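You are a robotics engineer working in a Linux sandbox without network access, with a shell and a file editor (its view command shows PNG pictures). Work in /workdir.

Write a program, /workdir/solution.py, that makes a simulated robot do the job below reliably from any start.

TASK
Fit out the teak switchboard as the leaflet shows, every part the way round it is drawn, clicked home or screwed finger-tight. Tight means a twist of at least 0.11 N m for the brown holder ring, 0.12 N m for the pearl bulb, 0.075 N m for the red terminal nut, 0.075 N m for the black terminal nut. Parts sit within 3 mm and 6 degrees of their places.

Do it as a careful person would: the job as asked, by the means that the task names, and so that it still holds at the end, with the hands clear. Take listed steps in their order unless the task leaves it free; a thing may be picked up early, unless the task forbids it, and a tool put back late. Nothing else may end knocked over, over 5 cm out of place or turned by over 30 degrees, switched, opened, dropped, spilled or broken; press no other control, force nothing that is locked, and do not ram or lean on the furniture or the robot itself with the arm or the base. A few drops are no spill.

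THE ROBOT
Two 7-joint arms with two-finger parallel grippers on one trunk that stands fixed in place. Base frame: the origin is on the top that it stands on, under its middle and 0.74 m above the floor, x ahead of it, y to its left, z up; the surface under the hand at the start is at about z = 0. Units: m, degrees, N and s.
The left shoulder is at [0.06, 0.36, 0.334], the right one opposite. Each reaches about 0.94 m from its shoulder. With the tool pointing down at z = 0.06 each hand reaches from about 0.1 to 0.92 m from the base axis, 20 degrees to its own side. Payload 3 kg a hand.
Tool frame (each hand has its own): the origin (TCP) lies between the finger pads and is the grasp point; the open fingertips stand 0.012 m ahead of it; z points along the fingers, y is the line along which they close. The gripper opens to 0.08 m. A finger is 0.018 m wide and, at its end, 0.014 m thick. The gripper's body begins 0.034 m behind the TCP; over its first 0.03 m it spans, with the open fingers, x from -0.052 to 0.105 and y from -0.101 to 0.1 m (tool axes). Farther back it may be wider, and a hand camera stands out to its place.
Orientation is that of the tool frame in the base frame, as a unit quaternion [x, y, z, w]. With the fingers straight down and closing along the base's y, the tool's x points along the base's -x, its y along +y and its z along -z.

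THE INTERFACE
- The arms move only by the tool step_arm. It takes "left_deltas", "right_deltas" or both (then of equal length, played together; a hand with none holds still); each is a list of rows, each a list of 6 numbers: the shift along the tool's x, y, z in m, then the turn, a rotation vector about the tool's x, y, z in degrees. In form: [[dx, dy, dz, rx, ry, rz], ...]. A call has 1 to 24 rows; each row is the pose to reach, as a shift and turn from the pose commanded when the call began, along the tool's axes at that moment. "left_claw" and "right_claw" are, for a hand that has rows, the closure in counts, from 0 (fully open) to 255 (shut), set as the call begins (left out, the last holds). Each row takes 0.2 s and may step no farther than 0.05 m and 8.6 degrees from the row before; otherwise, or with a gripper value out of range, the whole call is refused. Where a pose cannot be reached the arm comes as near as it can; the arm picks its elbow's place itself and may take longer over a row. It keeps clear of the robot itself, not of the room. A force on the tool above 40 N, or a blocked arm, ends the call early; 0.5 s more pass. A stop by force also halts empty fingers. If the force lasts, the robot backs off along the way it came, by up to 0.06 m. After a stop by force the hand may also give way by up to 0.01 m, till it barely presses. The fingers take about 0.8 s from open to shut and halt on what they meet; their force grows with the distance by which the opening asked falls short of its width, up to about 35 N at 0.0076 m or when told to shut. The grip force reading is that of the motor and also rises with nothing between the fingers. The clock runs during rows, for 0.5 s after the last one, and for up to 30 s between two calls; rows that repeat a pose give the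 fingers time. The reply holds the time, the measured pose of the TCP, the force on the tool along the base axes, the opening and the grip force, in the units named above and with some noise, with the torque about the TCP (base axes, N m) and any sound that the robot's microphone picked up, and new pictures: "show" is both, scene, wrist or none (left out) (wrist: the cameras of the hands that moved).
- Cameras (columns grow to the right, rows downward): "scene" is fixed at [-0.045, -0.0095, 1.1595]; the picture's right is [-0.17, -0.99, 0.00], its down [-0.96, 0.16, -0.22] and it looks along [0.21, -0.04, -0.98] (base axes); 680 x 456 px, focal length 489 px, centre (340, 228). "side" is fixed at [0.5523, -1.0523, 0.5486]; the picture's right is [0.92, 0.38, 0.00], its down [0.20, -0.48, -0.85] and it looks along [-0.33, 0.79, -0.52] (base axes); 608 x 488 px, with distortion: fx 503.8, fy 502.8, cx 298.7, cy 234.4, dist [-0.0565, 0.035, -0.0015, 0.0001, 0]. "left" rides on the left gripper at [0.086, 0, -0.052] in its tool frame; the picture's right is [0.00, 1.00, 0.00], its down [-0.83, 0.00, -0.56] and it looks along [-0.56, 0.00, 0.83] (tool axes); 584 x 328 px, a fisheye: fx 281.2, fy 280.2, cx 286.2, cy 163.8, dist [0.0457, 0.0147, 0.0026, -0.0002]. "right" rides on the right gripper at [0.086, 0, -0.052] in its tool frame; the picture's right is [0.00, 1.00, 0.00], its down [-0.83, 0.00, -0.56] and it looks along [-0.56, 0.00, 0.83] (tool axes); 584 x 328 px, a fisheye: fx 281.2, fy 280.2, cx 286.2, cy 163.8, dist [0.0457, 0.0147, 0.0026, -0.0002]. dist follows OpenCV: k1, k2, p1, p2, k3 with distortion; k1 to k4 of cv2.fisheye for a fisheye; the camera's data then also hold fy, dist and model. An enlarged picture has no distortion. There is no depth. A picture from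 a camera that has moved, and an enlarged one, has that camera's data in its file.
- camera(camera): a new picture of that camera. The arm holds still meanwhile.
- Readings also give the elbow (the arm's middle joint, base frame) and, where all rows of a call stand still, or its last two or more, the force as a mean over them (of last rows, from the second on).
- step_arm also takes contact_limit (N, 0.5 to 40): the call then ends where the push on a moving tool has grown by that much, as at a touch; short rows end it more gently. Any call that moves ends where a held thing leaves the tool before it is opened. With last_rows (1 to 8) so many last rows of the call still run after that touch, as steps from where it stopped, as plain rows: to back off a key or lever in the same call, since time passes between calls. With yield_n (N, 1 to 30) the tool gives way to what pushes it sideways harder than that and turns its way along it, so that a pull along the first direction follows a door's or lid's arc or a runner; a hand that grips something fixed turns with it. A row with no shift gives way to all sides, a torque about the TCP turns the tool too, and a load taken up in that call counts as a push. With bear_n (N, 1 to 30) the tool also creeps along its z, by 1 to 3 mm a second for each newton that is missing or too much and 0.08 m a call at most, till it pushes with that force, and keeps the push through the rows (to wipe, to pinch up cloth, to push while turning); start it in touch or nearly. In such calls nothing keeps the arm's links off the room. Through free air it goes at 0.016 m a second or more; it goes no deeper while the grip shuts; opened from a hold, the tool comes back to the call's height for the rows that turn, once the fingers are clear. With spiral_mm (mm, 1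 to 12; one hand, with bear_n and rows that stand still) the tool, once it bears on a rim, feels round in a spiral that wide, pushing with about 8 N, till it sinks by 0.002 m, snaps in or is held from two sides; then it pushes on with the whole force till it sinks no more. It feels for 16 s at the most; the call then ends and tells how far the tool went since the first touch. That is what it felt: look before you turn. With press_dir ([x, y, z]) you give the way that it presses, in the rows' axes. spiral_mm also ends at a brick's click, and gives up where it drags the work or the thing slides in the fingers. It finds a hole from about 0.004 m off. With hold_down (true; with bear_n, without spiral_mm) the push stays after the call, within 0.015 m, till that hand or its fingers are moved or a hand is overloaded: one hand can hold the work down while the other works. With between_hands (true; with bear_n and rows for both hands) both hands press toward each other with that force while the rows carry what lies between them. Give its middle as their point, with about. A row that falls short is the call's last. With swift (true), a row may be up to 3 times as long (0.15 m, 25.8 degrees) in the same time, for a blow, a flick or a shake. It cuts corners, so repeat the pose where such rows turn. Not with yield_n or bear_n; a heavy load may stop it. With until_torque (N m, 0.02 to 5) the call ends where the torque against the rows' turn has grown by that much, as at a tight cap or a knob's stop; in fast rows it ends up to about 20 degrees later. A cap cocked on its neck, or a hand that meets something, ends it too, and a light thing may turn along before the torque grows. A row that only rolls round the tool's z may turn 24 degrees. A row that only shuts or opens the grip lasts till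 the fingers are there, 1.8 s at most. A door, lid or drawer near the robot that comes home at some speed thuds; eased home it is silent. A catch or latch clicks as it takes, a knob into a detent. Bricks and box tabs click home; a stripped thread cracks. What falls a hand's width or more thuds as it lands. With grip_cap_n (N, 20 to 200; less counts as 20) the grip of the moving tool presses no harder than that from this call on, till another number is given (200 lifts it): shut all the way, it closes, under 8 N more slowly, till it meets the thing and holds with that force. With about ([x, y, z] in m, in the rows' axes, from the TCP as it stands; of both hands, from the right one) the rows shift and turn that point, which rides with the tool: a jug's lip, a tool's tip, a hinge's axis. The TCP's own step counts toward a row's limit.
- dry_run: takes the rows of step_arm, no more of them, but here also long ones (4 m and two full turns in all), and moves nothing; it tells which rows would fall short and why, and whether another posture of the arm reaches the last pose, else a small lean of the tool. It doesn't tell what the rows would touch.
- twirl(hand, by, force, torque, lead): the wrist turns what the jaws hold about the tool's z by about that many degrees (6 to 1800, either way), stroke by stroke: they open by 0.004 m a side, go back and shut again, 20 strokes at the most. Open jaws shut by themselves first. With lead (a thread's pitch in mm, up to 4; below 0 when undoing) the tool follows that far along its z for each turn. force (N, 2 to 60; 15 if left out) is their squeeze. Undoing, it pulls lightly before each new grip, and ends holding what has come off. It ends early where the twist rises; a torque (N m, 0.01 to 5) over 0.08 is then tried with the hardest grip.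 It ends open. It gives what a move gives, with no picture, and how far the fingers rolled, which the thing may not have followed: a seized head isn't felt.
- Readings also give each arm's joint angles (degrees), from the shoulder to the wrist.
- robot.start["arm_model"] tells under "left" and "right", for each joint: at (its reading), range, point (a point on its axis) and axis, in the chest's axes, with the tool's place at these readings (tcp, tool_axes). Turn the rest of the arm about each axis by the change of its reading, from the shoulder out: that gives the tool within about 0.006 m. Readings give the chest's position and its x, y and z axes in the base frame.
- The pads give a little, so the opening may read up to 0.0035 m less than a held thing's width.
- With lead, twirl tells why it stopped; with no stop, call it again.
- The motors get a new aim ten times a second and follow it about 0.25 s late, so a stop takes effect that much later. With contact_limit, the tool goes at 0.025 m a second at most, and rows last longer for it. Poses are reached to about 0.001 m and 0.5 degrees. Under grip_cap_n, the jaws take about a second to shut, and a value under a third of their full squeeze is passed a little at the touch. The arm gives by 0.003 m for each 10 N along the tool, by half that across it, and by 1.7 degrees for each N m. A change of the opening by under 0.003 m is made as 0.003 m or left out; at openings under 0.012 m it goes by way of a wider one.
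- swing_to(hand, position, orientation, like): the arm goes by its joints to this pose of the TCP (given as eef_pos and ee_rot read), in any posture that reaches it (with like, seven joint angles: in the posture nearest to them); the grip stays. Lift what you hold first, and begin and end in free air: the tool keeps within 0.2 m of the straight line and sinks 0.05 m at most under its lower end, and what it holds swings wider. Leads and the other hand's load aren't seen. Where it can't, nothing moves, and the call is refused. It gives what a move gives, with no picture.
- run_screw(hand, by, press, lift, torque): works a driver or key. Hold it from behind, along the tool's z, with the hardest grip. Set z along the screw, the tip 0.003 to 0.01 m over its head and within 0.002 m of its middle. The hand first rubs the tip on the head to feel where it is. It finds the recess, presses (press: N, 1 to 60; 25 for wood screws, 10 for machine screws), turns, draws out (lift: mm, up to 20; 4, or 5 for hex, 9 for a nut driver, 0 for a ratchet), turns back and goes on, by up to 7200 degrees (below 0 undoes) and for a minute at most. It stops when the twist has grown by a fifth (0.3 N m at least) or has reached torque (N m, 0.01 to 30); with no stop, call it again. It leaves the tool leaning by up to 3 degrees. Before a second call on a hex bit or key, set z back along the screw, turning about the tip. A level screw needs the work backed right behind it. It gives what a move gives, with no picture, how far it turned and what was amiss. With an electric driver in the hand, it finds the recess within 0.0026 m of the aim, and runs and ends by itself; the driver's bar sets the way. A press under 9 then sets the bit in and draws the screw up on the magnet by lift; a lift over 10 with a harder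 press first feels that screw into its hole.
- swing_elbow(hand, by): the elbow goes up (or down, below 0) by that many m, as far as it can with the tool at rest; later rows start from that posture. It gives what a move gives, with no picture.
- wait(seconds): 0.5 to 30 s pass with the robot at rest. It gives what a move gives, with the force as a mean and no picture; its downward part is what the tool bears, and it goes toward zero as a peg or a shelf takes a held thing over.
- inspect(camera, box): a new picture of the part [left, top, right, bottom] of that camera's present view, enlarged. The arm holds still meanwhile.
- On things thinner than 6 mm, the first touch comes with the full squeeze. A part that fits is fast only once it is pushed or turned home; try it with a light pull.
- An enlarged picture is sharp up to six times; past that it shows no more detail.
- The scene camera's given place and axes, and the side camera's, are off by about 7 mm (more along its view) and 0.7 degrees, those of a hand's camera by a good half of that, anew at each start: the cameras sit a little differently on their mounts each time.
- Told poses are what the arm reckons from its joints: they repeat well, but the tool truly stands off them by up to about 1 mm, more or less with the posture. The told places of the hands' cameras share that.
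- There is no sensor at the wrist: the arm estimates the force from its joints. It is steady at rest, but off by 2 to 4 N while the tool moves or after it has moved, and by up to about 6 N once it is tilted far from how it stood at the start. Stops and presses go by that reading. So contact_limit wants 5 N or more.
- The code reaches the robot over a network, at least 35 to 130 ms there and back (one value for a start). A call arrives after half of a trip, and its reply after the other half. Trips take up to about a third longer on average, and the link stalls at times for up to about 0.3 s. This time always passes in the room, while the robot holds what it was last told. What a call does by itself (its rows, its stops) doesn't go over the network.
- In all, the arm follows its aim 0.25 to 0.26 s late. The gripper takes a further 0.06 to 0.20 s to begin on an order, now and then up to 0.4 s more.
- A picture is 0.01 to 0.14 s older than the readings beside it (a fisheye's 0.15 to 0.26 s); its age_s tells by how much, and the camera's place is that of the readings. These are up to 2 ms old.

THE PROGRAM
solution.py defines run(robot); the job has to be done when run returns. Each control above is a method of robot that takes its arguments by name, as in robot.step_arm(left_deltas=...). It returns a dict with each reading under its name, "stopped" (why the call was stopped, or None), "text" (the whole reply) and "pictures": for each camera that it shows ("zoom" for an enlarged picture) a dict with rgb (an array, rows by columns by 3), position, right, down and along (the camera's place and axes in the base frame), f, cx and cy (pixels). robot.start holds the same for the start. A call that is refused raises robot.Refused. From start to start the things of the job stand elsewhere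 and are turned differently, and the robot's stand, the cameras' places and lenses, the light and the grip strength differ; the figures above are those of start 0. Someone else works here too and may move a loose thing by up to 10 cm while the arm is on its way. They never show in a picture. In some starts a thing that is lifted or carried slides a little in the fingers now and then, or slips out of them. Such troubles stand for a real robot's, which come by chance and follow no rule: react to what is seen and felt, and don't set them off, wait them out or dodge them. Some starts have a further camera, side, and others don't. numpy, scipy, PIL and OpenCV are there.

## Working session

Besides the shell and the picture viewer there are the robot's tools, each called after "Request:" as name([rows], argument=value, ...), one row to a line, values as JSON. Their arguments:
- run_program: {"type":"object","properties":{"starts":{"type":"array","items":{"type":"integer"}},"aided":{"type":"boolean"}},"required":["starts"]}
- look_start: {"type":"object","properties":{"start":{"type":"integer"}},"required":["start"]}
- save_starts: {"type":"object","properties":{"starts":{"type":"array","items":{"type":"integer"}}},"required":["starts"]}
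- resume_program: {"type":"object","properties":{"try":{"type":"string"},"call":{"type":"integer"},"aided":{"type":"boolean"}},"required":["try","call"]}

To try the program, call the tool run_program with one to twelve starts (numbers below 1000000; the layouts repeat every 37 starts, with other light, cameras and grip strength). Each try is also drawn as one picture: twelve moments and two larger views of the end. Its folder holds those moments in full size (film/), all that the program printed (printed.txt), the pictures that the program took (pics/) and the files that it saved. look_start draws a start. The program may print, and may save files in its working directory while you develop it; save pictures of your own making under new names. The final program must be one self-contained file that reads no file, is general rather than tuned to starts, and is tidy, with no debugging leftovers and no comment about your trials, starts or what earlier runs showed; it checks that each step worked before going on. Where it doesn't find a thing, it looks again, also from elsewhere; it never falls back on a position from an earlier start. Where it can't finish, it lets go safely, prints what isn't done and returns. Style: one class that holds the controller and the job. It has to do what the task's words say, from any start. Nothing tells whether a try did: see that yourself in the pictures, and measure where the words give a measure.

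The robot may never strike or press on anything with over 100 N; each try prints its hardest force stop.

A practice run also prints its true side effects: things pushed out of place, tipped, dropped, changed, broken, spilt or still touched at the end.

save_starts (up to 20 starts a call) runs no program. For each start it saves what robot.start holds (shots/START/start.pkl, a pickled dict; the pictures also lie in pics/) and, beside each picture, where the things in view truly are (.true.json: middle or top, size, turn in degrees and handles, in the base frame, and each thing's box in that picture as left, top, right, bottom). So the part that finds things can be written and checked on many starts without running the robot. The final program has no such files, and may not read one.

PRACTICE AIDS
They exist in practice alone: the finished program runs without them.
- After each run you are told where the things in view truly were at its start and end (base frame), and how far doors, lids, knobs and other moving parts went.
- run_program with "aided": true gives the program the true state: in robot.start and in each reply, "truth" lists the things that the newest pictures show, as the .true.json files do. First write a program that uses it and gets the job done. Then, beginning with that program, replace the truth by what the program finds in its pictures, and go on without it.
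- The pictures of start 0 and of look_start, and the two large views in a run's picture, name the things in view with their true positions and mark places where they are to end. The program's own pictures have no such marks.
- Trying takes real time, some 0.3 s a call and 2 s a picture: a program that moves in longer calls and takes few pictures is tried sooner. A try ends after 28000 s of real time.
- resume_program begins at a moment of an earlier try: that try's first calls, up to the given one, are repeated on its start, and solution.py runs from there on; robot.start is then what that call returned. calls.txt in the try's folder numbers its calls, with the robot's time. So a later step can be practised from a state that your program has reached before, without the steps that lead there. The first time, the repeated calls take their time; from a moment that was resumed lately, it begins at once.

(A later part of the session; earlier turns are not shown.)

Request:
run_program(starts=[388,393,396,397,398,399,400,401,402,403,404,405])

```text
start 388: the program ran to its end; ended at 1873 s after 846 calls; force stops 0; side effects: none; picture: runs/025_start388/film.png
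truly, at the start (base frame, m): red switch module middle [0.137, -0.135, 0.018], turned 90.0 degrees; white switch module middle [0.207, 0.207, 0.018], turned 154.0 degrees; green switch module middle [0.266, -0.224, 0.018], turned 76.0 degrees; speed regulator middle [0.496, -0.199, 0.022], turned 66.0 degrees; black regulator knob middle [0.164, -0.405, 0.008], turned -153.0 degrees; three-pin outlet module middle [0.261, -0.469, 0.017], turned -13.0 degrees; yellow plug-in tester middle [0.267, -0.602, 0.02], turned 5.0 degrees; orange pilot light middle [0.282, -0.141, 0.019], turned 72.0 degrees; blue pilot light middle [0.262, -0.078, 0.019], turned -37.0 degrees; porcelain fuse carrier middle [0.135, 0.209, 0.018], turned -2.0 degrees; porcelain fuse carrier middle [0.498, -0.118, 0.018], turned 119.0 degrees; brown holder ring middle [0.229, 0.112, 0.008], turned 48.0 degrees; pearl bulb middle [0.614, 0.143, 0.037], turned 171.0 degrees; red terminal nut middle [0.438, -0.455, 0.008], turned -24.0 degrees; black terminal nut middle [0.159, -0.273, 0.008], turned -159.0 degrees; grey test capacitor middle [0.501, -0.491, 0.025], turned 91.0 degrees
truly, at the end (base frame, m): red switch module middle [0.34, -0.055, 0.036], turned 90.0 degrees; white switch module middle [0.34, -0.093, 0.036], turned 90.0 degrees; green switch module middle [0.34, -0.131, 0.036], turned 90.0 degrees; speed regulator middle [0.34, -0.182, 0.04], turned -90.0 degrees; black regulator knob middle [0.34, -0.182, 0.06], turned -90.0 degrees; three-pin outlet module middle [0.34, -0.248, 0.035], turned -90.0 degrees; yellow plug-in tester middle [0.34, -0.248, 0.053], turned -90.0 degrees; orange pilot light middle [0.34, 0.011, 0.037], turned -18.0 degrees; blue pilot light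 middle [0.34, -0.022, 0.037], turned -124.0 degrees; porcelain fuse carrier middle [0.416, -0.002, 0.06], turned 90.0 degrees; porcelain fuse carrier middle [0.416, -0.046, 0.06], turned 90.0 degrees; brown holder ring middle [0.416, -0.118, 0.059], turned 96.0 degrees; pearl bulb middle [0.416, -0.118, 0.088], turned 58.0 degrees; red terminal nut middle [0.436, -0.182, 0.056], turned 5.0 degrees; black terminal nut middle [0.398, -0.182, 0.056], turned -79.0 degrees; grey test capacitor middle [0.416, -0.227, 0.067], turned 89.0 degrees
left []

start 393: the program ran to its end; ended at 1977 s after 924 calls; force stops 0; side effects: none; picture: runs/025_start393/film.png
truly, at the start (base frame, m): red switch module middle [0.175, 0.278, 0.018], turned -22.0 degrees; white switch module middle [0.455, 0.2, 0.018], turned -20.0 degrees; green switch module middle [0.408, -0.09, 0.018], turned 62.0 degrees; speed regulator middle [0.504, -0.397, 0.022], turned -27.0 degrees; black regulator knob middle [0.227, -0.314, 0.008], turned 5.0 degrees; three-pin outlet module middle [0.346, -0.569, 0.017], turned -161.0 degrees; yellow plug-in tester middle [0.409, -0.305, 0.02], turned 152.0 degrees; orange pilot light middle [0.132, 0.206, 0.019], turned 53.0 degrees; blue pilot light middle [0.195, 0.15, 0.019], turned 90.0 degrees; porcelain fuse carrier middle [0.145, 0.069, 0.018], turned 91.0 degrees; porcelain fuse carrier middle [0.084, -0.14, 0.018], turned 155.0 degrees; brown holder ring middle [0.296, 0.203, 0.008], turned -52.0 degrees; pearl bulb middle [0.381, 0.022, 0.037], turned -127.0 degrees; red terminal nut middle [0.406, -0.505, 0.008], turned -153.0 degrees; black terminal nut middle [0.387, -0.261, 0.008], turned -175.0 degrees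; grey test capacitor middle [0.236, -0.495, 0.025], turned -176.0 degrees
truly, at the end (base frame, m): red switch module middle [0.24, -0.005, 0.036], turned -90.0 degrees; white switch module middle [0.24, -0.043, 0.036], turned -90.0 degrees; green switch module middle [0.24, -0.081, 0.036], turned -90.0 degrees; speed regulator middle [0.24, -0.132, 0.04], turned -90.0 degrees; black regulator knob middle [0.24, -0.132, 0.06], turned -90.0 degrees; three-pin outlet module middle [0.24, -0.198, 0.035], turned -90.0 degrees; yellow plug-in tester middle [0.24, -0.198, 0.053], turned -90.0 degrees; orange pilot light middle [0.24, 0.061, 0.037], turned 68.0 degrees; blue pilot light middle [0.24, 0.028, 0.037], turned 43.0 degrees; porcelain fuse carrier middle [0.316, 0.048, 0.06], turned -90.0 degrees; porcelain fuse carrier middle [0.316, 0.004, 0.06], turned -90.0 degrees; brown holder ring middle [0.316, -0.068, 0.059], turned 53.0 degrees; pearl bulb middle [0.316, -0.068, 0.088], turned -122.0 degrees; red terminal nut middle [0.336, -0.132, 0.056], turned -45.0 degrees; black terminal nut middle [0.298, -0.132, 0.056], turned -157.0 degrees; grey test capacitor middle [0.316, -0.178, 0.067], turned -91.0 degrees
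left []

start 396: the program ran to its end; ended at 2184 s after 1069 calls; force stops 0; side effects: none; picture: runs/025_start396/film.png
truly, at the start (base frame, m): red switch module middle [0.111, -0.025, 0.018], turned -134.0 degrees; white switch module middle [0.481, -0.017, 0.018], turned 159.0 degrees; green switch module middle [0.086, 0.139, 0.018], turned 170.0 degrees; speed regulator middle [0.483, -0.401, 0.022], turned 97.0 degrees; black regulator knob middle [0.282, -0.181, 0.008], turned -7.0 degrees; three-pin outlet module middle [0.393, -0.373, 0.017], turned 83.0 degrees; yellow plug-in tester middle [0.233, -0.374, 0.02], turned -5.0 degrees; orange pilot light middle [0.28, -0.091, 0.019], turned 5.0 degrees; blue pilot light middle [0.382, 0.275, 0.019], turned -10.0 degrees; porcelain fuse carrier middle [0.275, -0.018, 0.018], turned -24.0 degrees; porcelain fuse carrier middle [0.53, -0.076, 0.018], turned 5.0 degrees; brown holder ring middle [0.342, 0.113, 0.008], turned 90.0 degrees; pearl bulb middle [0.448, 0.312, 0.037], turned -77.0 degrees; red terminal nut middle [0.333, -0.385, 0.008], turned -120.0 degrees; black terminal nut middle [0.448, -0.334, 0.008], turned 135.0 degrees; grey test capacitor middle [0.49, -0.256, 0.025], turned 50.0 degrees
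truly, at the end (base frame, m): red switch module middle [0.34, -0.055, 0.036], turned 90.0 degrees; white switch module middle [0.34, -0.093, 0.036], turned -90.0 degrees; green switch module middle [0.34, -0.131, 0.036], turned 90.0 degrees; speed regulator middle [0.34, -0.182, 0.04], turned -90.0 degrees; black regulator knob middle [0.34, -0.182, 0.06], turned -91.0 degrees; three-pin outlet module middle [0.34, -0.248, 0.035], turned -90.0 degrees; yellow plug-in tester middle [0.34, -0.248, 0.053], turned -90.0 degrees; orange pilot light middle [0.34, 0.011, 0.037], turned -84.0 degrees; blue pilot light middle [0.34, -0.022, 0.037], turned -100.0 degrees; porcelain fuse carrier middle [0.416, -0.002, 0.06], turned -90.0 degrees; porcelain fuse carrier middle [0.416, -0.046, 0.06], turned 90.0 degrees; brown holder ring middle [0.416, -0.118, 0.059], turned 153.0 degrees; pearl bulb middle [0.433, 0.221, 0.037], turned -27.0 degrees; red terminal nut middle [0.436, -0.182, 0.056], turned -58.0 degrees; black terminal nut middle [0.398, -0.182, 0.056], turned -158.0 degrees; grey test capacitor middle [0.416, -0.227, 0.067], turned 91.0 degrees
left ['bulb']

start 397: the program ran to its end; ended at 1500 s after 696 calls; force stops 0; side effects: none; picture: runs/025_start397/film.png
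truly, at the start (base frame, m): red switch module middle [0.269, 0.056, 0.018], turned -103.0 degrees; white switch module middle [0.192, 0.061, 0.018], turned 54.0 degrees; green switch module middle [0.101, 0.138, 0.018], turned 67.0 degrees; speed regulator middle [0.559, -0.16, 0.022], turned 159.0 degrees; black regulator knob middle [0.132, -0.182, 0.008], turned 110.0 degrees; three-pin outlet module middle [0.502, -0.319, 0.017], turned 58.0 degrees; yellow plug-in tester middle [0.081, -0.061, 0.02], turned -118.0 degrees; orange pilot light middle [0.175, 0.233, 0.019], turned -46.0 degrees; blue pilot light middle [0.584, 0.413, 0.019], turned 101.0 degrees; porcelain fuse carrier middle [0.276, 0.405, 0.018], turned -20.0 degrees; porcelain fuse carrier middle [0.26, 0.222, 0.018], turned -178.0 degrees; brown holder ring middle [0.255, 0.495, 0.008], turned 112.0 degrees; pearl bulb middle [0.368, 0.261, 0.037], turned 46.0 degrees; red terminal nut middle [0.145, -0.234, 0.008], turned 52.0 degrees; black terminal nut middle [0.247, -0.019, 0.008], turned -66.0 degrees; grey test capacitor middle [0.283, -0.265, 0.025], turned 0.0 degrees
truly, at the end (base frame, m): red switch module middle [0.34, 0.145, 0.036], turned 90.0 degrees; white switch module middle [0.34, 0.107, 0.036], turned 90.0 degrees; green switch module middle [0.34, 0.069, 0.036], turned 90.0 degrees; speed regulator middle [0.34, 0.018, 0.04], turned -90.0 degrees; black regulator knob middle [0.34, 0.018, 0.06], turned -90.0 degrees; three-pin outlet module middle [0.34, -0.048, 0.035], turned -90.0 degrees; yellow plug-in tester middle [0.34, -0.048, 0.053], turned -90.0 degrees; orange pilot light middle [0.34, 0.211, 0.038], turned -61.0 degrees; blue pilot light middle [0.34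, 0.178, 0.037], turned 56.0 degrees; porcelain fuse carrier middle [0.416, 0.154, 0.06], turned -90.0 degrees; porcelain fuse carrier middle [0.416, 0.198, 0.06], turned -91.0 degrees; brown holder ring middle [0.416, 0.082, 0.059], turned 53.0 degrees; pearl bulb middle [0.416, 0.082, 0.088], turned -38.0 degrees; red terminal nut middle [0.436, 0.018, 0.056], turned -97.0 degrees; black terminal nut middle [0.398, 0.018, 0.056], turned 107.0 degrees; grey test capacitor middle [0.416, -0.027, 0.067], turned 88.0 degrees
left []

start 398: the program ran to its end; ended at 1846 s after 844 calls; force stops 0; side effects: none; picture: runs/025_start398/film.png
truly, at the start (base frame, m): red switch module middle [0.48, 0.101, 0.018], turned -166.0 degrees; white switch module middle [0.496, 0.164, 0.018], turned 119.0 degrees; green switch module middle [0.178, 0.017, 0.018], turned 139.0 degrees; speed regulator middle [0.171, -0.139, 0.022], turned -146.0 degrees; black regulator knob middle [0.3, -0.433, 0.008], turned -35.0 degrees; three-pin outlet module middle [0.202, -0.228, 0.017], turned -152.0 degrees; yellow plug-in tester middle [0.337, -0.339, 0.02], turned 169.0 degrees; orange pilot light middle [0.483, 0.411, 0.019], turned 73.0 degrees; blue pilot light middle [0.259, 0.28, 0.019], turned 165.0 degrees; porcelain fuse carrier middle [0.496, 0.248, 0.018], turned -151.0 degrees; porcelain fuse carrier middle [0.364, 0.33, 0.018], turned 129.0 degrees; brown holder ring middle [0.115, 0.088, 0.008], turned 82.0 degrees; pearl bulb middle [0.305, 0.414, 0.037], turned -115.0 degrees; red terminal nut middle [0.427, -0.177, 0.008], turned 124.0 degrees; black terminal nut middle [0.48, -0.323, 0.008], turned -67.0 degrees; grey test capacitor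 middle [0.275, -0.011, 0.025], turned -71.0 degrees
truly, at the end (base frame, m): red switch module middle [0.34, 0.095, 0.036], turned 91.0 degrees; white switch module middle [0.34, 0.057, 0.036], turned 91.0 degrees; green switch module middle [0.34, 0.019, 0.036], turned 90.0 degrees; speed regulator middle [0.34, -0.032, 0.04], turned -90.0 degrees; black regulator knob middle [0.34, -0.032, 0.06], turned -91.0 degrees; three-pin outlet module middle [0.34, -0.098, 0.035], turned -89.0 degrees; yellow plug-in tester middle [0.34, -0.098, 0.053], turned -89.0 degrees; orange pilot light middle [0.34, 0.161, 0.037], turned 124.0 degrees; blue pilot light middle [0.34, 0.128, 0.037], turned 135.0 degrees; porcelain fuse carrier middle [0.416, 0.104, 0.06], turned 90.0 degrees; porcelain fuse carrier middle [0.416, 0.148, 0.06], turned 90.0 degrees; brown holder ring middle [0.416, 0.032, 0.059], turned 100.0 degrees; pearl bulb middle [0.416, 0.032, 0.088], turned 100.0 degrees; red terminal nut middle [0.436, -0.032, 0.056], turned 175.0 degrees; black terminal nut middle [0.398, -0.032, 0.056], turned 53.0 degrees; grey test capacitor middle [0.416, -0.077, 0.067], turned -91.0 degrees
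left []

start 399: the program ran to its end; ended at 1584 s after 680 calls; force stops 1, the hardest at 40 N; side effects: none; picture: runs/025_start399/film.png
truly, at the start (base frame, m): red switch module middle [0.301, 0.297, 0.018], turned 18.0 degrees; white switch module middle [0.241, 0.218, 0.018], turned 51.0 degrees; green switch module middle [0.445, 0.286, 0.018], turned 69.0 degrees; speed regulator middle [0.26, 0.044, 0.022], turned -89.0 degrees; black regulator knob middle [0.18, -0.153, 0.008], turned -54.0 degrees; three-pin outlet module middle [0.074, -0.176, 0.017], turned -140.0 degrees; yellow plug-in tester middle [0.376, -0.305, 0.02], turned 136.0 degrees; orange pilot light middle [0.548, 0.331, 0.019], turned -27.0 degrees; blue pilot light middle [0.233, 0.527, 0.019], turned -101.0 degrees; porcelain fuse carrier middle [0.227, 0.139, 0.018], turned -68.0 degrees; porcelain fuse carrier middle [0.482, 0.014, 0.018], turned -6.0 degrees; brown holder ring middle [0.421, 0.481, 0.008], turned 11.0 degrees; pearl bulb middle [0.582, 0.421, 0.037], turned 145.0 degrees; red terminal nut middle [0.171, 0.057, 0.008], turned -81.0 degrees; black terminal nut middle [0.228, -0.3, 0.008], turned -58.0 degrees; grey test capacitor middle [0.469, -0.176, 0.025], turned -6.0 degrees
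truly, at the end (base frame, m): red switch module middle [0.34, 0.145, 0.036], turned -90.0 degrees; white switch module middle [0.34, 0.107, 0.036], turned 90.0 degrees; green switch module middle [0.34, 0.069, 0.036], turned 90.0 degrees; speed regulator middle [0.34, 0.018, 0.04], turned -91.0 degrees; black regulator knob middle [0.34, 0.018, 0.06], turned -90.0 degrees; three-pin outlet module middle [0.34, -0.048, 0.035], turned -91.0 degrees; yellow plug-in tester middle [0.34, -0.048, 0.053], turned -91.0 degrees; orange pilot light middle [0.34, 0.211, 0.037], turned 3.0 degrees; blue pilot light middle [0.34, 0.178, 0.037], turned 139.0 degrees; porcelain fuse carrier middle [0.416, 0.198, 0.06], turned -90.0 degrees; porcelain fuse carrier middle [0.416, 0.154, 0.06], turned -90.0 degrees; brown holder ring middle [0.416, 0.082, 0.059], turned 72.0 degrees; pearl bulb middle [0.416, 0.082, 0.088], turned 76.0 degrees; red terminal nut middle [0.436, 0.018, 0.056], turned -36.0 degrees; black terminal nut middle [0.398, 0.018, 0.056], turned 54.0 degrees; grey test capacitor middle [0.416, -0.027, 0.067], turned 90.0 degrees
left []

start 400: the program ran to its end; ended at 1637 s after 729 calls; force stops 0; side effects: none; picture: runs/025_start400/film.png
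truly, at the start (base frame, m): red switch module middle [0.621, 0.338, 0.018], turned -62.0 degrees; white switch module middle [0.305, 0.349, 0.018], turned -55.0 degrees; green switch module middle [0.234, 0.302, 0.018], turned -161.0 degrees; speed regulator middle [0.294, -0.172, 0.022], turned -119.0 degrees; black regulator knob middle [0.506, 0.011, 0.008], turned -168.0 degrees; three-pin outlet module middle [0.184, 0.018, 0.017], turned 10.0 degrees; yellow plug-in tester middle [0.466, -0.173, 0.02], turned 87.0 degrees; orange pilot light middle [0.491, 0.47, 0.019], turned -7.0 degrees; blue pilot light middle [0.515, 0.132, 0.019], turned 121.0 degrees; porcelain fuse carrier middle [0.25, 0.155, 0.018], turned -21.0 degrees; porcelain fuse carrier middle [0.503, 0.233, 0.018], turned 104.0 degrees; brown holder ring middle [0.458, 0.392, 0.008], turned -52.0 degrees; pearl bulb middle [0.466, 0.309, 0.037], turned -78.0 degrees; red terminal nut middle [0.124, -0.09, 0.008], turned 108.0 degrees; black terminal nut middle [0.434, -0.315, 0.008], turned 168.0 degrees; grey test capacitor middle [0.277, -0.333, 0.025], turned 37.0 degrees
truly, at the end (base frame, m): red switch module middle [0.34, 0.145, 0.036], turned -90.0 degrees; white switch module middle [0.34, 0.107, 0.036], turned -91.0 degrees; green switch module middle [0.34, 0.069, 0.036], turned -90.0 degrees; speed regulator middle [0.34, 0.018, 0.04], turned -90.0 degrees; black regulator knob middle [0.34, 0.018, 0.06], turned -90.0 degrees; three-pin outlet module middle [0.34, -0.048, 0.035], turned -91.0 degrees; yellow plug-in tester middle [0.34, -0.048, 0.053], turned -91.0 degrees; orange pilot light middle [0.34, 0.211, 0.037], turned -23.0 degrees; blue pilot light middle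 [0.34, 0.178, 0.038], turned -179.0 degrees; porcelain fuse carrier middle [0.416, 0.154, 0.06], turned -91.0 degrees; porcelain fuse carrier middle [0.416, 0.198, 0.06], turned -90.0 degrees; brown holder ring middle [0.416, 0.082, 0.059], turned -111.0 degrees; pearl bulb middle [0.416, 0.082, 0.088], turned -148.0 degrees; red terminal nut middle [0.436, 0.018, 0.056], turned 125.0 degrees; black terminal nut middle [0.398, 0.018, 0.056], turned -84.0 degrees; grey test capacitor middle [0.416, -0.027, 0.067], turned 91.0 degrees
left []

start 401: the program ran to its end; ended at 1622 s after 738 calls; force stops 0; side effects: none; picture: runs/025_start401/film.png
truly, at the start (base frame, m): red switch module middle [0.203, 0.11, 0.018], turned 155.0 degrees; white switch module middle [0.226, 0.008, 0.018], turned -112.0 degrees; green switch module middle [0.484, 0.053, 0.018], turned -79.0 degrees; speed regulator middle [0.222, -0.22, 0.022], turned -40.0 degrees; black regulator knob middle [0.226, -0.114, 0.008], turned -175.0 degrees; three-pin outlet module middle [0.361, -0.431, 0.017], turned -180.0 degrees; yellow plug-in tester middle [0.497, -0.415, 0.02], turned 108.0 degrees; orange pilot light middle [0.296, 0.23, 0.019], turned 139.0 degrees; blue pilot light middle [0.39, 0.254, 0.019], turned -53.0 degrees; porcelain fuse carrier middle [0.186, 0.266, 0.018], turned -113.0 degrees; porcelain fuse carrier middle [0.27, 0.06, 0.018], turned 84.0 degrees; brown holder ring middle [0.468, 0.18, 0.008], turned 98.0 degrees; pearl bulb middle [0.29, 0.388, 0.037], turned 89.0 degrees; red terminal nut middle [0.201, -0.38, 0.008], turned -89.0 degrees; black terminal nut middle [0.286, -0.238, 0.008], turned -171.0 degrees; grey test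 capacitor middle [0.284, -0.147, 0.025], turned 106.0 degrees
truly, at the end (base frame, m): red switch module middle [0.34, 0.045, 0.036], turned 90.0 degrees; white switch module middle [0.34, 0.007, 0.036], turned -90.0 degrees; green switch module middle [0.34, -0.031, 0.036], turned -90.0 degrees; speed regulator middle [0.34, -0.082, 0.04], turned -90.0 degrees; black regulator knob middle [0.34, -0.082, 0.06], turned -90.0 degrees; three-pin outlet module middle [0.34, -0.148, 0.035], turned -90.0 degrees; yellow plug-in tester middle [0.34, -0.148, 0.053], turned -90.0 degrees; orange pilot light middle [0.34, 0.111, 0.037], turned 169.0 degrees; blue pilot light middle [0.34, 0.078, 0.037], turned -83.0 degrees; porcelain fuse carrier middle [0.416, 0.054, 0.06], turned -90.0 degrees; porcelain fuse carrier middle [0.416, 0.098, 0.06], turned 90.0 degrees; brown holder ring middle [0.416, -0.018, 0.059], turned -141.0 degrees; pearl bulb middle [0.416, -0.018, 0.088], turned -10.0 degrees; red terminal nut middle [0.436, -0.082, 0.056], turned 54.0 degrees; black terminal nut middle [0.398, -0.082, 0.056], turned -67.0 degrees; grey test capacitor middle [0.416, -0.127, 0.067], turned -90.0 degrees
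left []

start 402: the program ran to its end; ended at 1644 s after 706 calls; force stops 0; side effects: none; picture: runs/025_start402/film.png
truly, at the start (base frame, m): red switch module middle [0.066, 0.184, 0.018], turned 17.0 degrees; white switch module middle [0.336, 0.179, 0.018], turned -58.0 degrees; green switch module middle [0.584, 0.215, 0.018], turned -164.0 degrees; speed regulator middle [0.544, -0.3, 0.022], turned -177.0 degrees; black regulator knob middle [0.27, -0.493, 0.008], turned -103.0 degrees; three-pin outlet module middle [0.259, -0.198, 0.017], turned -15.0 degrees; yellow plug-in tester middle [0.44, -0.272, 0.019], turned -168.0 degrees; orange pilot light middle [0.266, 0.156, 0.019], turned -127.0 degrees; blue pilot light middle [0.293, 0.355, 0.019], turned 160.0 degrees; porcelain fuse carrier middle [0.493, -0.079, 0.018], turned 5.0 degrees; porcelain fuse carrier middle [0.431, 0.122, 0.018], turned 63.0 degrees; brown holder ring middle [0.415, 0.399, 0.008], turned 85.0 degrees; pearl bulb middle [0.497, 0.026, 0.037], turned 165.0 degrees; red terminal nut middle [0.404, -0.33, 0.008], turned -16.0 degrees; black terminal nut middle [0.482, -0.578, 0.008], turned -51.0 degrees; grey test capacitor middle [0.283, -0.044, 0.025], turned 46.0 degrees
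truly, at the end (base frame, m): red switch module middle [0.34, -0.005, 0.036], turned -90.0 degrees; white switch module middle [0.34, -0.043, 0.036], turned -90.0 degrees; green switch module middle [0.34, -0.081, 0.036], turned -90.0 degrees; speed regulator middle [0.34, -0.132, 0.04], turned -90.0 degrees; black regulator knob middle [0.34, -0.132, 0.06], turned -90.0 degrees; three-pin outlet module middle [0.34, -0.198, 0.035], turned -90.0 degrees; yellow plug-in tester middle [0.34, -0.198, 0.053], turned -90.0 degrees; orange pilot light middle [0.34, 0.061, 0.037], turned -98.0 degrees; blue pilot light middle [0.34, 0.028, 0.037], turned 126.0 degrees; porcelain fuse carrier middle [0.416, 0.004, 0.06], turned 90.0 degrees; porcelain fuse carrier middle [0.416, 0.048, 0.06], turned 90.0 degrees; brown holder ring middle [0.416, -0.068, 0.059], turned 117.0 degrees; pearl bulb middle [0.416, -0.068, 0.088], turned -25.0 degrees; red terminal nut middle [0.436, -0.132, 0.056], turned 78.0 degrees; black terminal nut middle [0.398, -0.132, 0.056], turned 99.0 degrees; grey test capacitor middle [0.416, -0.177, 0.067], turned 90.0 degrees
left []

start 403: the program ran to its end; ended at 1502 s after 617 calls; force stops 1, the hardest at 40 N; side effects: none; picture: runs/025_start403/film.png
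truly, at the start (base frame, m): red switch module middle [0.599, 0.198, 0.018], turned 1.0 degrees; white switch module middle [0.343, 0.347, 0.018], turned -69.0 degrees; green switch module middle [0.263, 0.161, 0.018], turned -175.0 degrees; speed regulator middle [0.491, -0.057, 0.022], turned -112.0 degrees; black regulator knob middle [0.252, -0.003, 0.008], turned -88.0 degrees; three-pin outlet module middle [0.49, -0.327, 0.017], turned 154.0 degrees; yellow plug-in tester middle [0.309, -0.357, 0.02], turned 62.0 degrees; orange pilot light middle [0.525, 0.064, 0.019], turned 150.0 degrees; blue pilot light middle [0.247, 0.28, 0.019], turned 37.0 degrees; porcelain fuse carrier middle [0.206, 0.16, 0.018], turned -169.0 degrees; porcelain fuse carrier middle [0.391, 0.258, 0.018], turned 55.0 degrees; brown holder ring middle [0.432, 0.181, 0.008], turned -96.0 degrees; pearl bulb middle [0.275, 0.077, 0.037], turned -67.0 degrees; red terminal nut middle [0.397, -0.441, 0.008], turned 126.0 degrees; black terminal nut middle [0.554, -0.451, 0.008], turned -124.0 degrees; grey test capacitor middle [0.29, -0.254, 0.025], turned -115.0 degrees
truly, at the end (base frame, m): red switch module middle [0.34, -0.005, 0.036], turned 90.0 degrees; white switch module middle [0.34, -0.043, 0.036], turned -90.0 degrees; green switch module middle [0.34, -0.081, 0.036], turned -90.0 degrees; speed regulator middle [0.34, -0.132, 0.04], turned -90.0 degrees; black regulator knob middle [0.34, -0.132, 0.06], turned -89.0 degrees; three-pin outlet module middle [0.34, -0.198, 0.035], turned -90.0 degrees; yellow plug-in tester middle [0.34, -0.198, 0.053], turned -90.0 degrees; orange pilot light middle [0.34, 0.061, 0.037], turned 75.0 degrees; blue pilot light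 middle [0.34, 0.028, 0.038], turned 8.0 degrees; porcelain fuse carrier middle [0.416, 0.004, 0.06], turned -90.0 degrees; porcelain fuse carrier middle [0.416, 0.048, 0.06], turned 90.0 degrees; brown holder ring middle [0.416, -0.068, 0.059], turned -16.0 degrees; pearl bulb middle [0.416, -0.068, 0.088], turned 156.0 degrees; red terminal nut middle [0.436, -0.132, 0.056], turned -173.0 degrees; black terminal nut middle [0.398, -0.132, 0.056], turned 85.0 degrees; grey test capacitor middle [0.416, -0.177, 0.067], turned -90.0 degrees
left []

start 404: the program ran to its end; ended at 1788 s after 818 calls; force stops 0; side effects: none; picture: runs/025_start404/film.png
truly, at the start (base frame, m): red switch module middle [0.364, 0.281, 0.018], turned 93.0 degrees; white switch module middle [0.622, 0.172, 0.018], turned -13.0 degrees; green switch module middle [0.529, -0.062, 0.018], turned -53.0 degrees; speed regulator middle [0.188, -0.115, 0.022], turned 38.0 degrees; black regulator knob middle [0.472, -0.24, 0.008], turned -179.0 degrees; three-pin outlet module middle [0.272, -0.481, 0.017], turned 158.0 degrees; yellow plug-in tester middle [0.455, -0.325, 0.02], turned -71.0 degrees; orange pilot light middle [0.118, 0.051, 0.019], turned 175.0 degrees; blue pilot light middle [0.259, -0.099, 0.019], turned 171.0 degrees; porcelain fuse carrier middle [0.438, 0.081, 0.018], turned -105.0 degrees; porcelain fuse carrier middle [0.521, 0.017, 0.018], turned 20.0 degrees; brown holder ring middle [0.217, 0.189, 0.008], turned 160.0 degrees; pearl bulb middle [0.346, 0.182, 0.037], turned 38.0 degrees; red terminal nut middle [0.648, -0.378, 0.008], turned -79.0 degrees; black terminal nut middle [0.256, -0.203, 0.008], turned 179.0 degrees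; grey test capacitor middle [0.309, -0.322, 0.025], turned -167.0 degrees
truly, at the end (base frame, m): red switch module middle [0.34, -0.055, 0.036], turned 90.0 degrees; white switch module middle [0.34, -0.093, 0.036], turned -89.0 degrees; green switch module middle [0.34, -0.131, 0.036], turned -90.0 degrees; speed regulator middle [0.34, -0.182, 0.04], turned -90.0 degrees; black regulator knob middle [0.34, -0.182, 0.06], turned -89.0 degrees; three-pin outlet module middle [0.34, -0.248, 0.035], turned -90.0 degrees; yellow plug-in tester middle [0.34, -0.248, 0.053], turned -90.0 degrees; orange pilot light middle [0.34, 0.011, 0.037], turned 56.0 degrees; blue pilot light middle [0.34, -0.022, 0.037], turned -129.0 degrees; porcelain fuse carrier middle [0.416, -0.046, 0.06], turned -90.0 degrees; porcelain fuse carrier middle [0.416, -0.002, 0.06], turned -90.0 degrees; brown holder ring middle [0.416, -0.118, 0.059], turned -168.0 degrees; pearl bulb middle [0.416, -0.118, 0.088], turned -77.0 degrees; red terminal nut middle [0.436, -0.182, 0.056], turned 11.0 degrees; black terminal nut middle [0.398, -0.182, 0.056], turned -31.0 degrees; grey test capacitor middle [0.416, -0.227, 0.067], turned -91.0 degrees
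left []

start 405: the program ran to its end; ended at 1528 s after 611 calls; force stops 0; side effects: none; picture: runs/025_start405/film.png
truly, at the start (base frame, m): red switch module middle [0.325, 0.277, 0.018], turned 78.0 degrees; white switch module middle [0.548, 0.499, 0.018], turned -144.0 degrees; green switch module middle [0.267, 0.153, 0.018], turned -170.0 degrees; speed regulator middle [0.312, -0.333, 0.022], turned 170.0 degrees; black regulator knob middle [0.232, 0.07, 0.008], turned 40.0 degrees; three-pin outlet module middle [0.538, -0.296, 0.017], turned 114.0 degrees; yellow plug-in tester middle [0.482, -0.202, 0.02], turned 97.0 degrees; orange pilot light middle [0.259, 0.301, 0.019], turned 54.0 degrees; blue pilot light middle [0.337, 0.505, 0.019], turned -170.0 degrees; porcelain fuse carrier middle [0.363, 0.361, 0.018], turned -100.0 degrees; porcelain fuse carrier middle [0.481, 0.188, 0.018], turned -21.0 degrees; brown holder ring middle [0.647, 0.38, 0.008], turned 93.0 degrees; pearl bulb middle [0.467, 0.272, 0.037], turned 22.0 degrees; red terminal nut middle [0.31, -0.146, 0.008], turned -67.0 degrees; black terminal nut middle [0.313, -0.256, 0.008], turned -38.0 degrees; grey test capacitor middle [0.429, -0.284, 0.025], turned -104.0 degrees
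truly, at the end (base frame, m): red switch module middle [0.34, 0.145, 0.036], turned 90.0 degrees; white switch module middle [0.34, 0.107, 0.036], turned 91.0 degrees; green switch module middle [0.34, 0.069, 0.036], turned 90.0 degrees; speed regulator middle [0.34, 0.018, 0.04], turned -90.0 degrees; black regulator knob middle [0.34, 0.018, 0.06], turned -91.0 degrees; three-pin outlet module middle [0.34, -0.048, 0.035], turned -90.0 degrees; yellow plug-in tester middle [0.34, -0.048, 0.053], turned -90.0 degrees; orange pilot light middle [0.34, 0.211, 0.037], turned 69.0 degrees; blue pilot light middle [0.34, 0.178, 0.037], turned 11.0 degrees; porcelain fuse carrier middle [0.416, 0.198, 0.06], turned -90.0 degrees; porcelain fuse carrier middle [0.416, 0.154, 0.06], turned -90.0 degrees; brown holder ring middle [0.416, 0.082, 0.059], turned 138.0 degrees; pearl bulb middle [0.416, 0.082, 0.088], turned -3.0 degrees; red terminal nut middle [0.436, 0.018, 0.056], turned 24.0 degrees; black terminal nut middle [0.398, 0.018, 0.056], turned -52.0 degrees; grey test capacitor middle [0.416, -0.027, 0.067], turned -90.0 degrees
left []
```

```bash
cd /workdir; ls; wc -l src/*.py; grep -n "bulb\|Setback\|Stopped" runs/025_start396/log.txt | cut -c1-220 | head -100
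```

```text
SIMLIMIT
__pycache__
build.sh
dev
mont.py
pics
runs
shots
solution.py
src
start0
v
   170 src/a_geometry.py
   219 src/b_shapes.py
   167 src/c_edges.py
    86 src/d_board.py
   248 src/d_parts.py
    50 src/e_arm.py
   120 src/f_room.py
   179 src/g_plans.py
   708 src/h_robot.py
  1947 total
3:[94 p20 143s] hunt 17s red switch:0.79@[110 -25  17]/0 white switch:0.57@[481 -17  17]/0 green switch:0.80@[ 85 139  17]/0 regulator:0.81@[ 483 -400   21]/0 outlet:0.90@[ 393 -372   16]/0 fuse carrier:0.80@[274 -18  18
32:Setback: the white switch slipped out of the fingers.
45:Setback: the right hand did not get through: stopped in row 5 (right hand): the held thing left the tool; the commanded pose is now the measured one.
117:Setback: the regulator is not where it seemed to be.
482:[878 p186 1884s] PICK bulb left fit 0.6 cpu 143
490:Setback: the bulb has shifted in the fingers.
496:Setback: the bulb met something on its way down.
502:Setback: the bulb met something on its way down.
508:Setback: the bulb met something on its way down.
514:Setback: the bulb met something on its way down.
520:Setback: the bulb met something on its way down.
526:Setback: the bulb met something on its way down.
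532:Setback: the bulb met something on its way down.
538:Setback: the bulb met something on its way down.
544:Setback: the bulb met something on its way down.
550:Setback: the bulb met something on its way down.
556:Setback: the bulb met something on its way down.
560:[994 p225 2055s] PICK bulb right fit 0.7 cpu 158
561:[1007 p226 2084s] hunt 0s bulb:0.52@[216  83  19]/78
562:Setback: the bulb has moved.
563:[1008 p226 2084s] PICK bulb right move 0.3 cpu 159
577:Setback: the bulb met something on its way down.
583:Setback: the bulb met something on its way down.
584:Stopped: no way to go on was found.
590:Setback: the bulb met something on its way down.
598:Setback: the bulb met something on its way down.
606:Setback: the bulb met something on its way down.
609:Not fitted: bulb.
```

```bash
cd /workdir; python dev/sum.py 025 | cut -c1-250
```

```text
== 025_start388
  115/p23 red switch: held [-1.  -0.1  4.4] 0.3 0.89
  239/p47 outlet: NONE red nut
  362/p69 blue pilot light: Setback: the blue pilot light is not where it seemed to be.
  484/p97 black nut: Setback: the black nut slipped out of the fingers.
  731/p142 knob: held [-7.   0.3  9.3] -5.9 1.0
  825/p156 bulb: real 3136 cpu 64 MB 270
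== 025_start393
  222/p45 regulator: Setback: the right hand did not get through: stopped in row 4 (right hand): the held thing left the tool; the commanded pose is no
  355/p72 outlet: Setback: the outlet is not where it seemed to be.
  513/p106 fuse carrier: held [-0.5  0.2  4.7] 0.8 0.85
  612/p124 blue pilot light: no click
  904/p176 bulb: real 3340 cpu 86 MB 236
== 025_start396
  146/p32 white switch: heard: thud'
  146/p32 white switch: Setback: the white switch slipped out of the fingers.
  227/p51 white switch: Setback: the right hand did not get through: stopped in row 5 (right hand): the held thing left the tool; the commanded pose is no
  344/p80 white switch: held [-0.4 -0.6  6. ] -0.8 0.88
  382/p89 green switch: held [-0.2 -0.6  4.3] -0.3 0.85
  393/p92 regulator: Setback: the regulator is not where it seemed to be.
  529/p121 outlet: held [-1.2  0.1  4.9] 0.3 0.97
  814/p173 tester: no click
  892/p189 bulb: held [ 0.1 -0.   1.8] -22.0 0.72
  895/p190 bulb: Setback: the bulb has shifted in the fingers.
  900/p192 bulb: held [-4.5  0.1  1.5] 29.2 0.62
  903/p193 bulb: Setback: the bulb met something on its way down.
  908/p195 bulb: held [-1.1  0.5  0.4] -0.1 0.54
  911/p196 bulb: Setback: the bulb met something on its way down.
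  916/p198 bulb: held [-1.6  0.4  1.7] -23.1 0.66
  919/p199 bulb: Setback: the bulb met something on its way down.
  924/p201 bulb: held [-1.7 -0.3  1.7] -23.3 0.67
  927/p202 bulb: Setback: the bulb met something on its way down.
  932/p204 bulb: held [-1.5 -0.1  2. ] -23.4 0.75
  935/p205 bulb: Setback: the bulb met something on its way down.
  940/p207 bulb: held [-2.  -0.   1.7] -23.4 0.73
  943/p208 bulb: Setback: the bulb met something on its way down.
  948/p210 bulb: held [-2.2  0.3  1.6] -23.0 0.74
  951/p211 bulb: Setback: the bulb met something on its way down.
  957/p213 bulb: held [-1.4 -0.2  1.6] -23.4 0.67
  960/p214 bulb: Setback: the bulb met something on its way down.
  965/p216 bulb: held [-1.6  0.3  2.1] -23.0 0.72
  968/p217 bulb: Setback: the bulb met something on its way down.
  974/p219 bulb: held [-2.1  0.2  1.8] -22.8 0.7
  977/p220 bulb: Setback: the bulb met something on its way down.
  982/p222 bulb: held [-2.3  0.1  1.4] -22.8 0.7
  985/p223 bulb: Setback: the bulb met something on its way down.
  985/p223 bulb: held [-2.4  0.   1.8] -22.9 0.68
  1007/p226 bulb: Setback: the bulb has moved.
  1022/p231 bulb: held [-1.   0.1  3. ] 31.0 0.99
  1025/p232 bulb: Setback: the bulb met something on its way down.
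  1030/p234 bulb: held [-1.1 -0.8  2.9] 31.2 1.0
  1033/p235 bulb: Setback: the bulb met something on its way down.
  1033/p235 bulb: Stopped: no way to go on was found.
  1041/p238 bulb: Setback: the bulb met something on its way down.
  1062/p244 bulb: Not fitted: bulb.
  1062/p244 bulb: real 3652 cpu 165 MB 242
== 025_start397
  115/p23 red switch: held [-1.2 -0.1  4.5] 0.8 0.88
  233/p51 regulator: no click
  676/p128 bulb: real 2725 cpu 54 MB 234
== 025_start398
  278/p52 fuse carrier: held [-0.5 -0.4  5.5] 1.7 0.9
  299/p57 orange pilot light: no click
  307/p58 orange pilot light: held [-0.3  0.2 -0.6] 7.0 0.91
  313/p59 orange pilot light: no click
  399/p74 grey capacitor: heard: thud'
  399/p74 grey capacitor: Setback: the grey capacitor slipped out of the fingers.
  458/p90 grey capacitor: Setback: the grey capacitor is not where it seemed to be.
  626/p129 tester: held [ 1.9 -0.6  2.4] -24.9 0.83
  629/p130 tester: Setback: the tester has shifted in the fingers.
  629/p130 tester: held [ 2.6 -0.1  2.3] -30.5 0.93
  636/p132 tester: let go off [0.1 0.2 3.2]
  642/p133 tester: Setback: the tester has moved.
  691/p147 tester: board [-1.7 -0.8] 0.68
  693/p147 tester: no click
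  824/p175 bulb: real 3312 cpu 93 MB 236
== 025_start399
  117/p26 white switch: Setback: the white switch is not where it seemed to be.
  377/p81 orange pilot light: FORCE
  591/p125 tester: no click
  660/p137 bulb: real 2798 cpu 58 MB 233
== 025_start400
  93/p20 : NONE round rest
  295/p53 fuse carrier: board [-0.6  1.6] 0.76
  295/p53 fuse carrier: board [-0.6  1.6] 0.75
  311/p54 orange pilot light: NONE round rest
  445/p80 blue capacitor: Setback: the blue capacitor is not where it seemed to be.
  511/p97 blue capacitor: NONE round rest
  709/p137 bulb: real 2816 cpu 60 MB 233
== 025_start401
  101/p22 red switch: Setback: the red switch is not where it seemed to be.
  661/p133 bulb: Setback: the right hand did not get through: it fell short.
  717/p143 bulb: real 2784 cpu 60 MB 235
== 025_start402
  258/p52 fuse carrier: Setback: the fuse carrier is not where it seemed to be.
  367/p76 fuse carrier: held [-1.   2.1  2.9] 0.3 0.85
  384/p81 fuse carrier: held [-1.5  1.2  5.3] 1.1 0.85
  459/p98 black nut: no click
  509/p105 blue capacitor: held [-0.4  0.  -2.3] 25.0 0.99
  512/p106 blue capacitor: Setback: the blue capacitor has shifted in the fingers.
  512/p106 blue capacitor: held [-0.2  0.7 -2.3] 24.9 0.96
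  593/p121 tester: no click
  685/p138 bulb: real 2955 cpu 60 MB 244
== 025_start403
  289/p60 fuse carrier: NONE s bulb
  355/p71 blue pilot light: FORCE
  500/p96 tester: no click
  519/p100 knob: board [-1.6  0.5] 0.78
  596/p114 bulb: real 2554 cpu 49 MB 236
== 025_start404
  318/p69 orange pilot light: NONE pilot light,black nut
  336/p74 orange pilot light: NONE pilot light
  345/p77 orange pilot light: board [0.6 2.2] 0.65
  481/p106 black nut: Setback: the black nut is not where it seemed to be.
  695/p156 tester: board [-2.2  0.4] 0.72
  799/p173 bulb: real 3073 cpu 78 MB 298
== 025_start405
  396/p70 red nut: board [-1.   1.8] 0.92
  416/p74 black nut: board [-0.9  1.7] 0.82
  492/p91 tester: board [-2.3  1.2] 0.75
  494/p91 tester: no click
  591/p108 bulb: real 2676 cpu 50 MB 235
```

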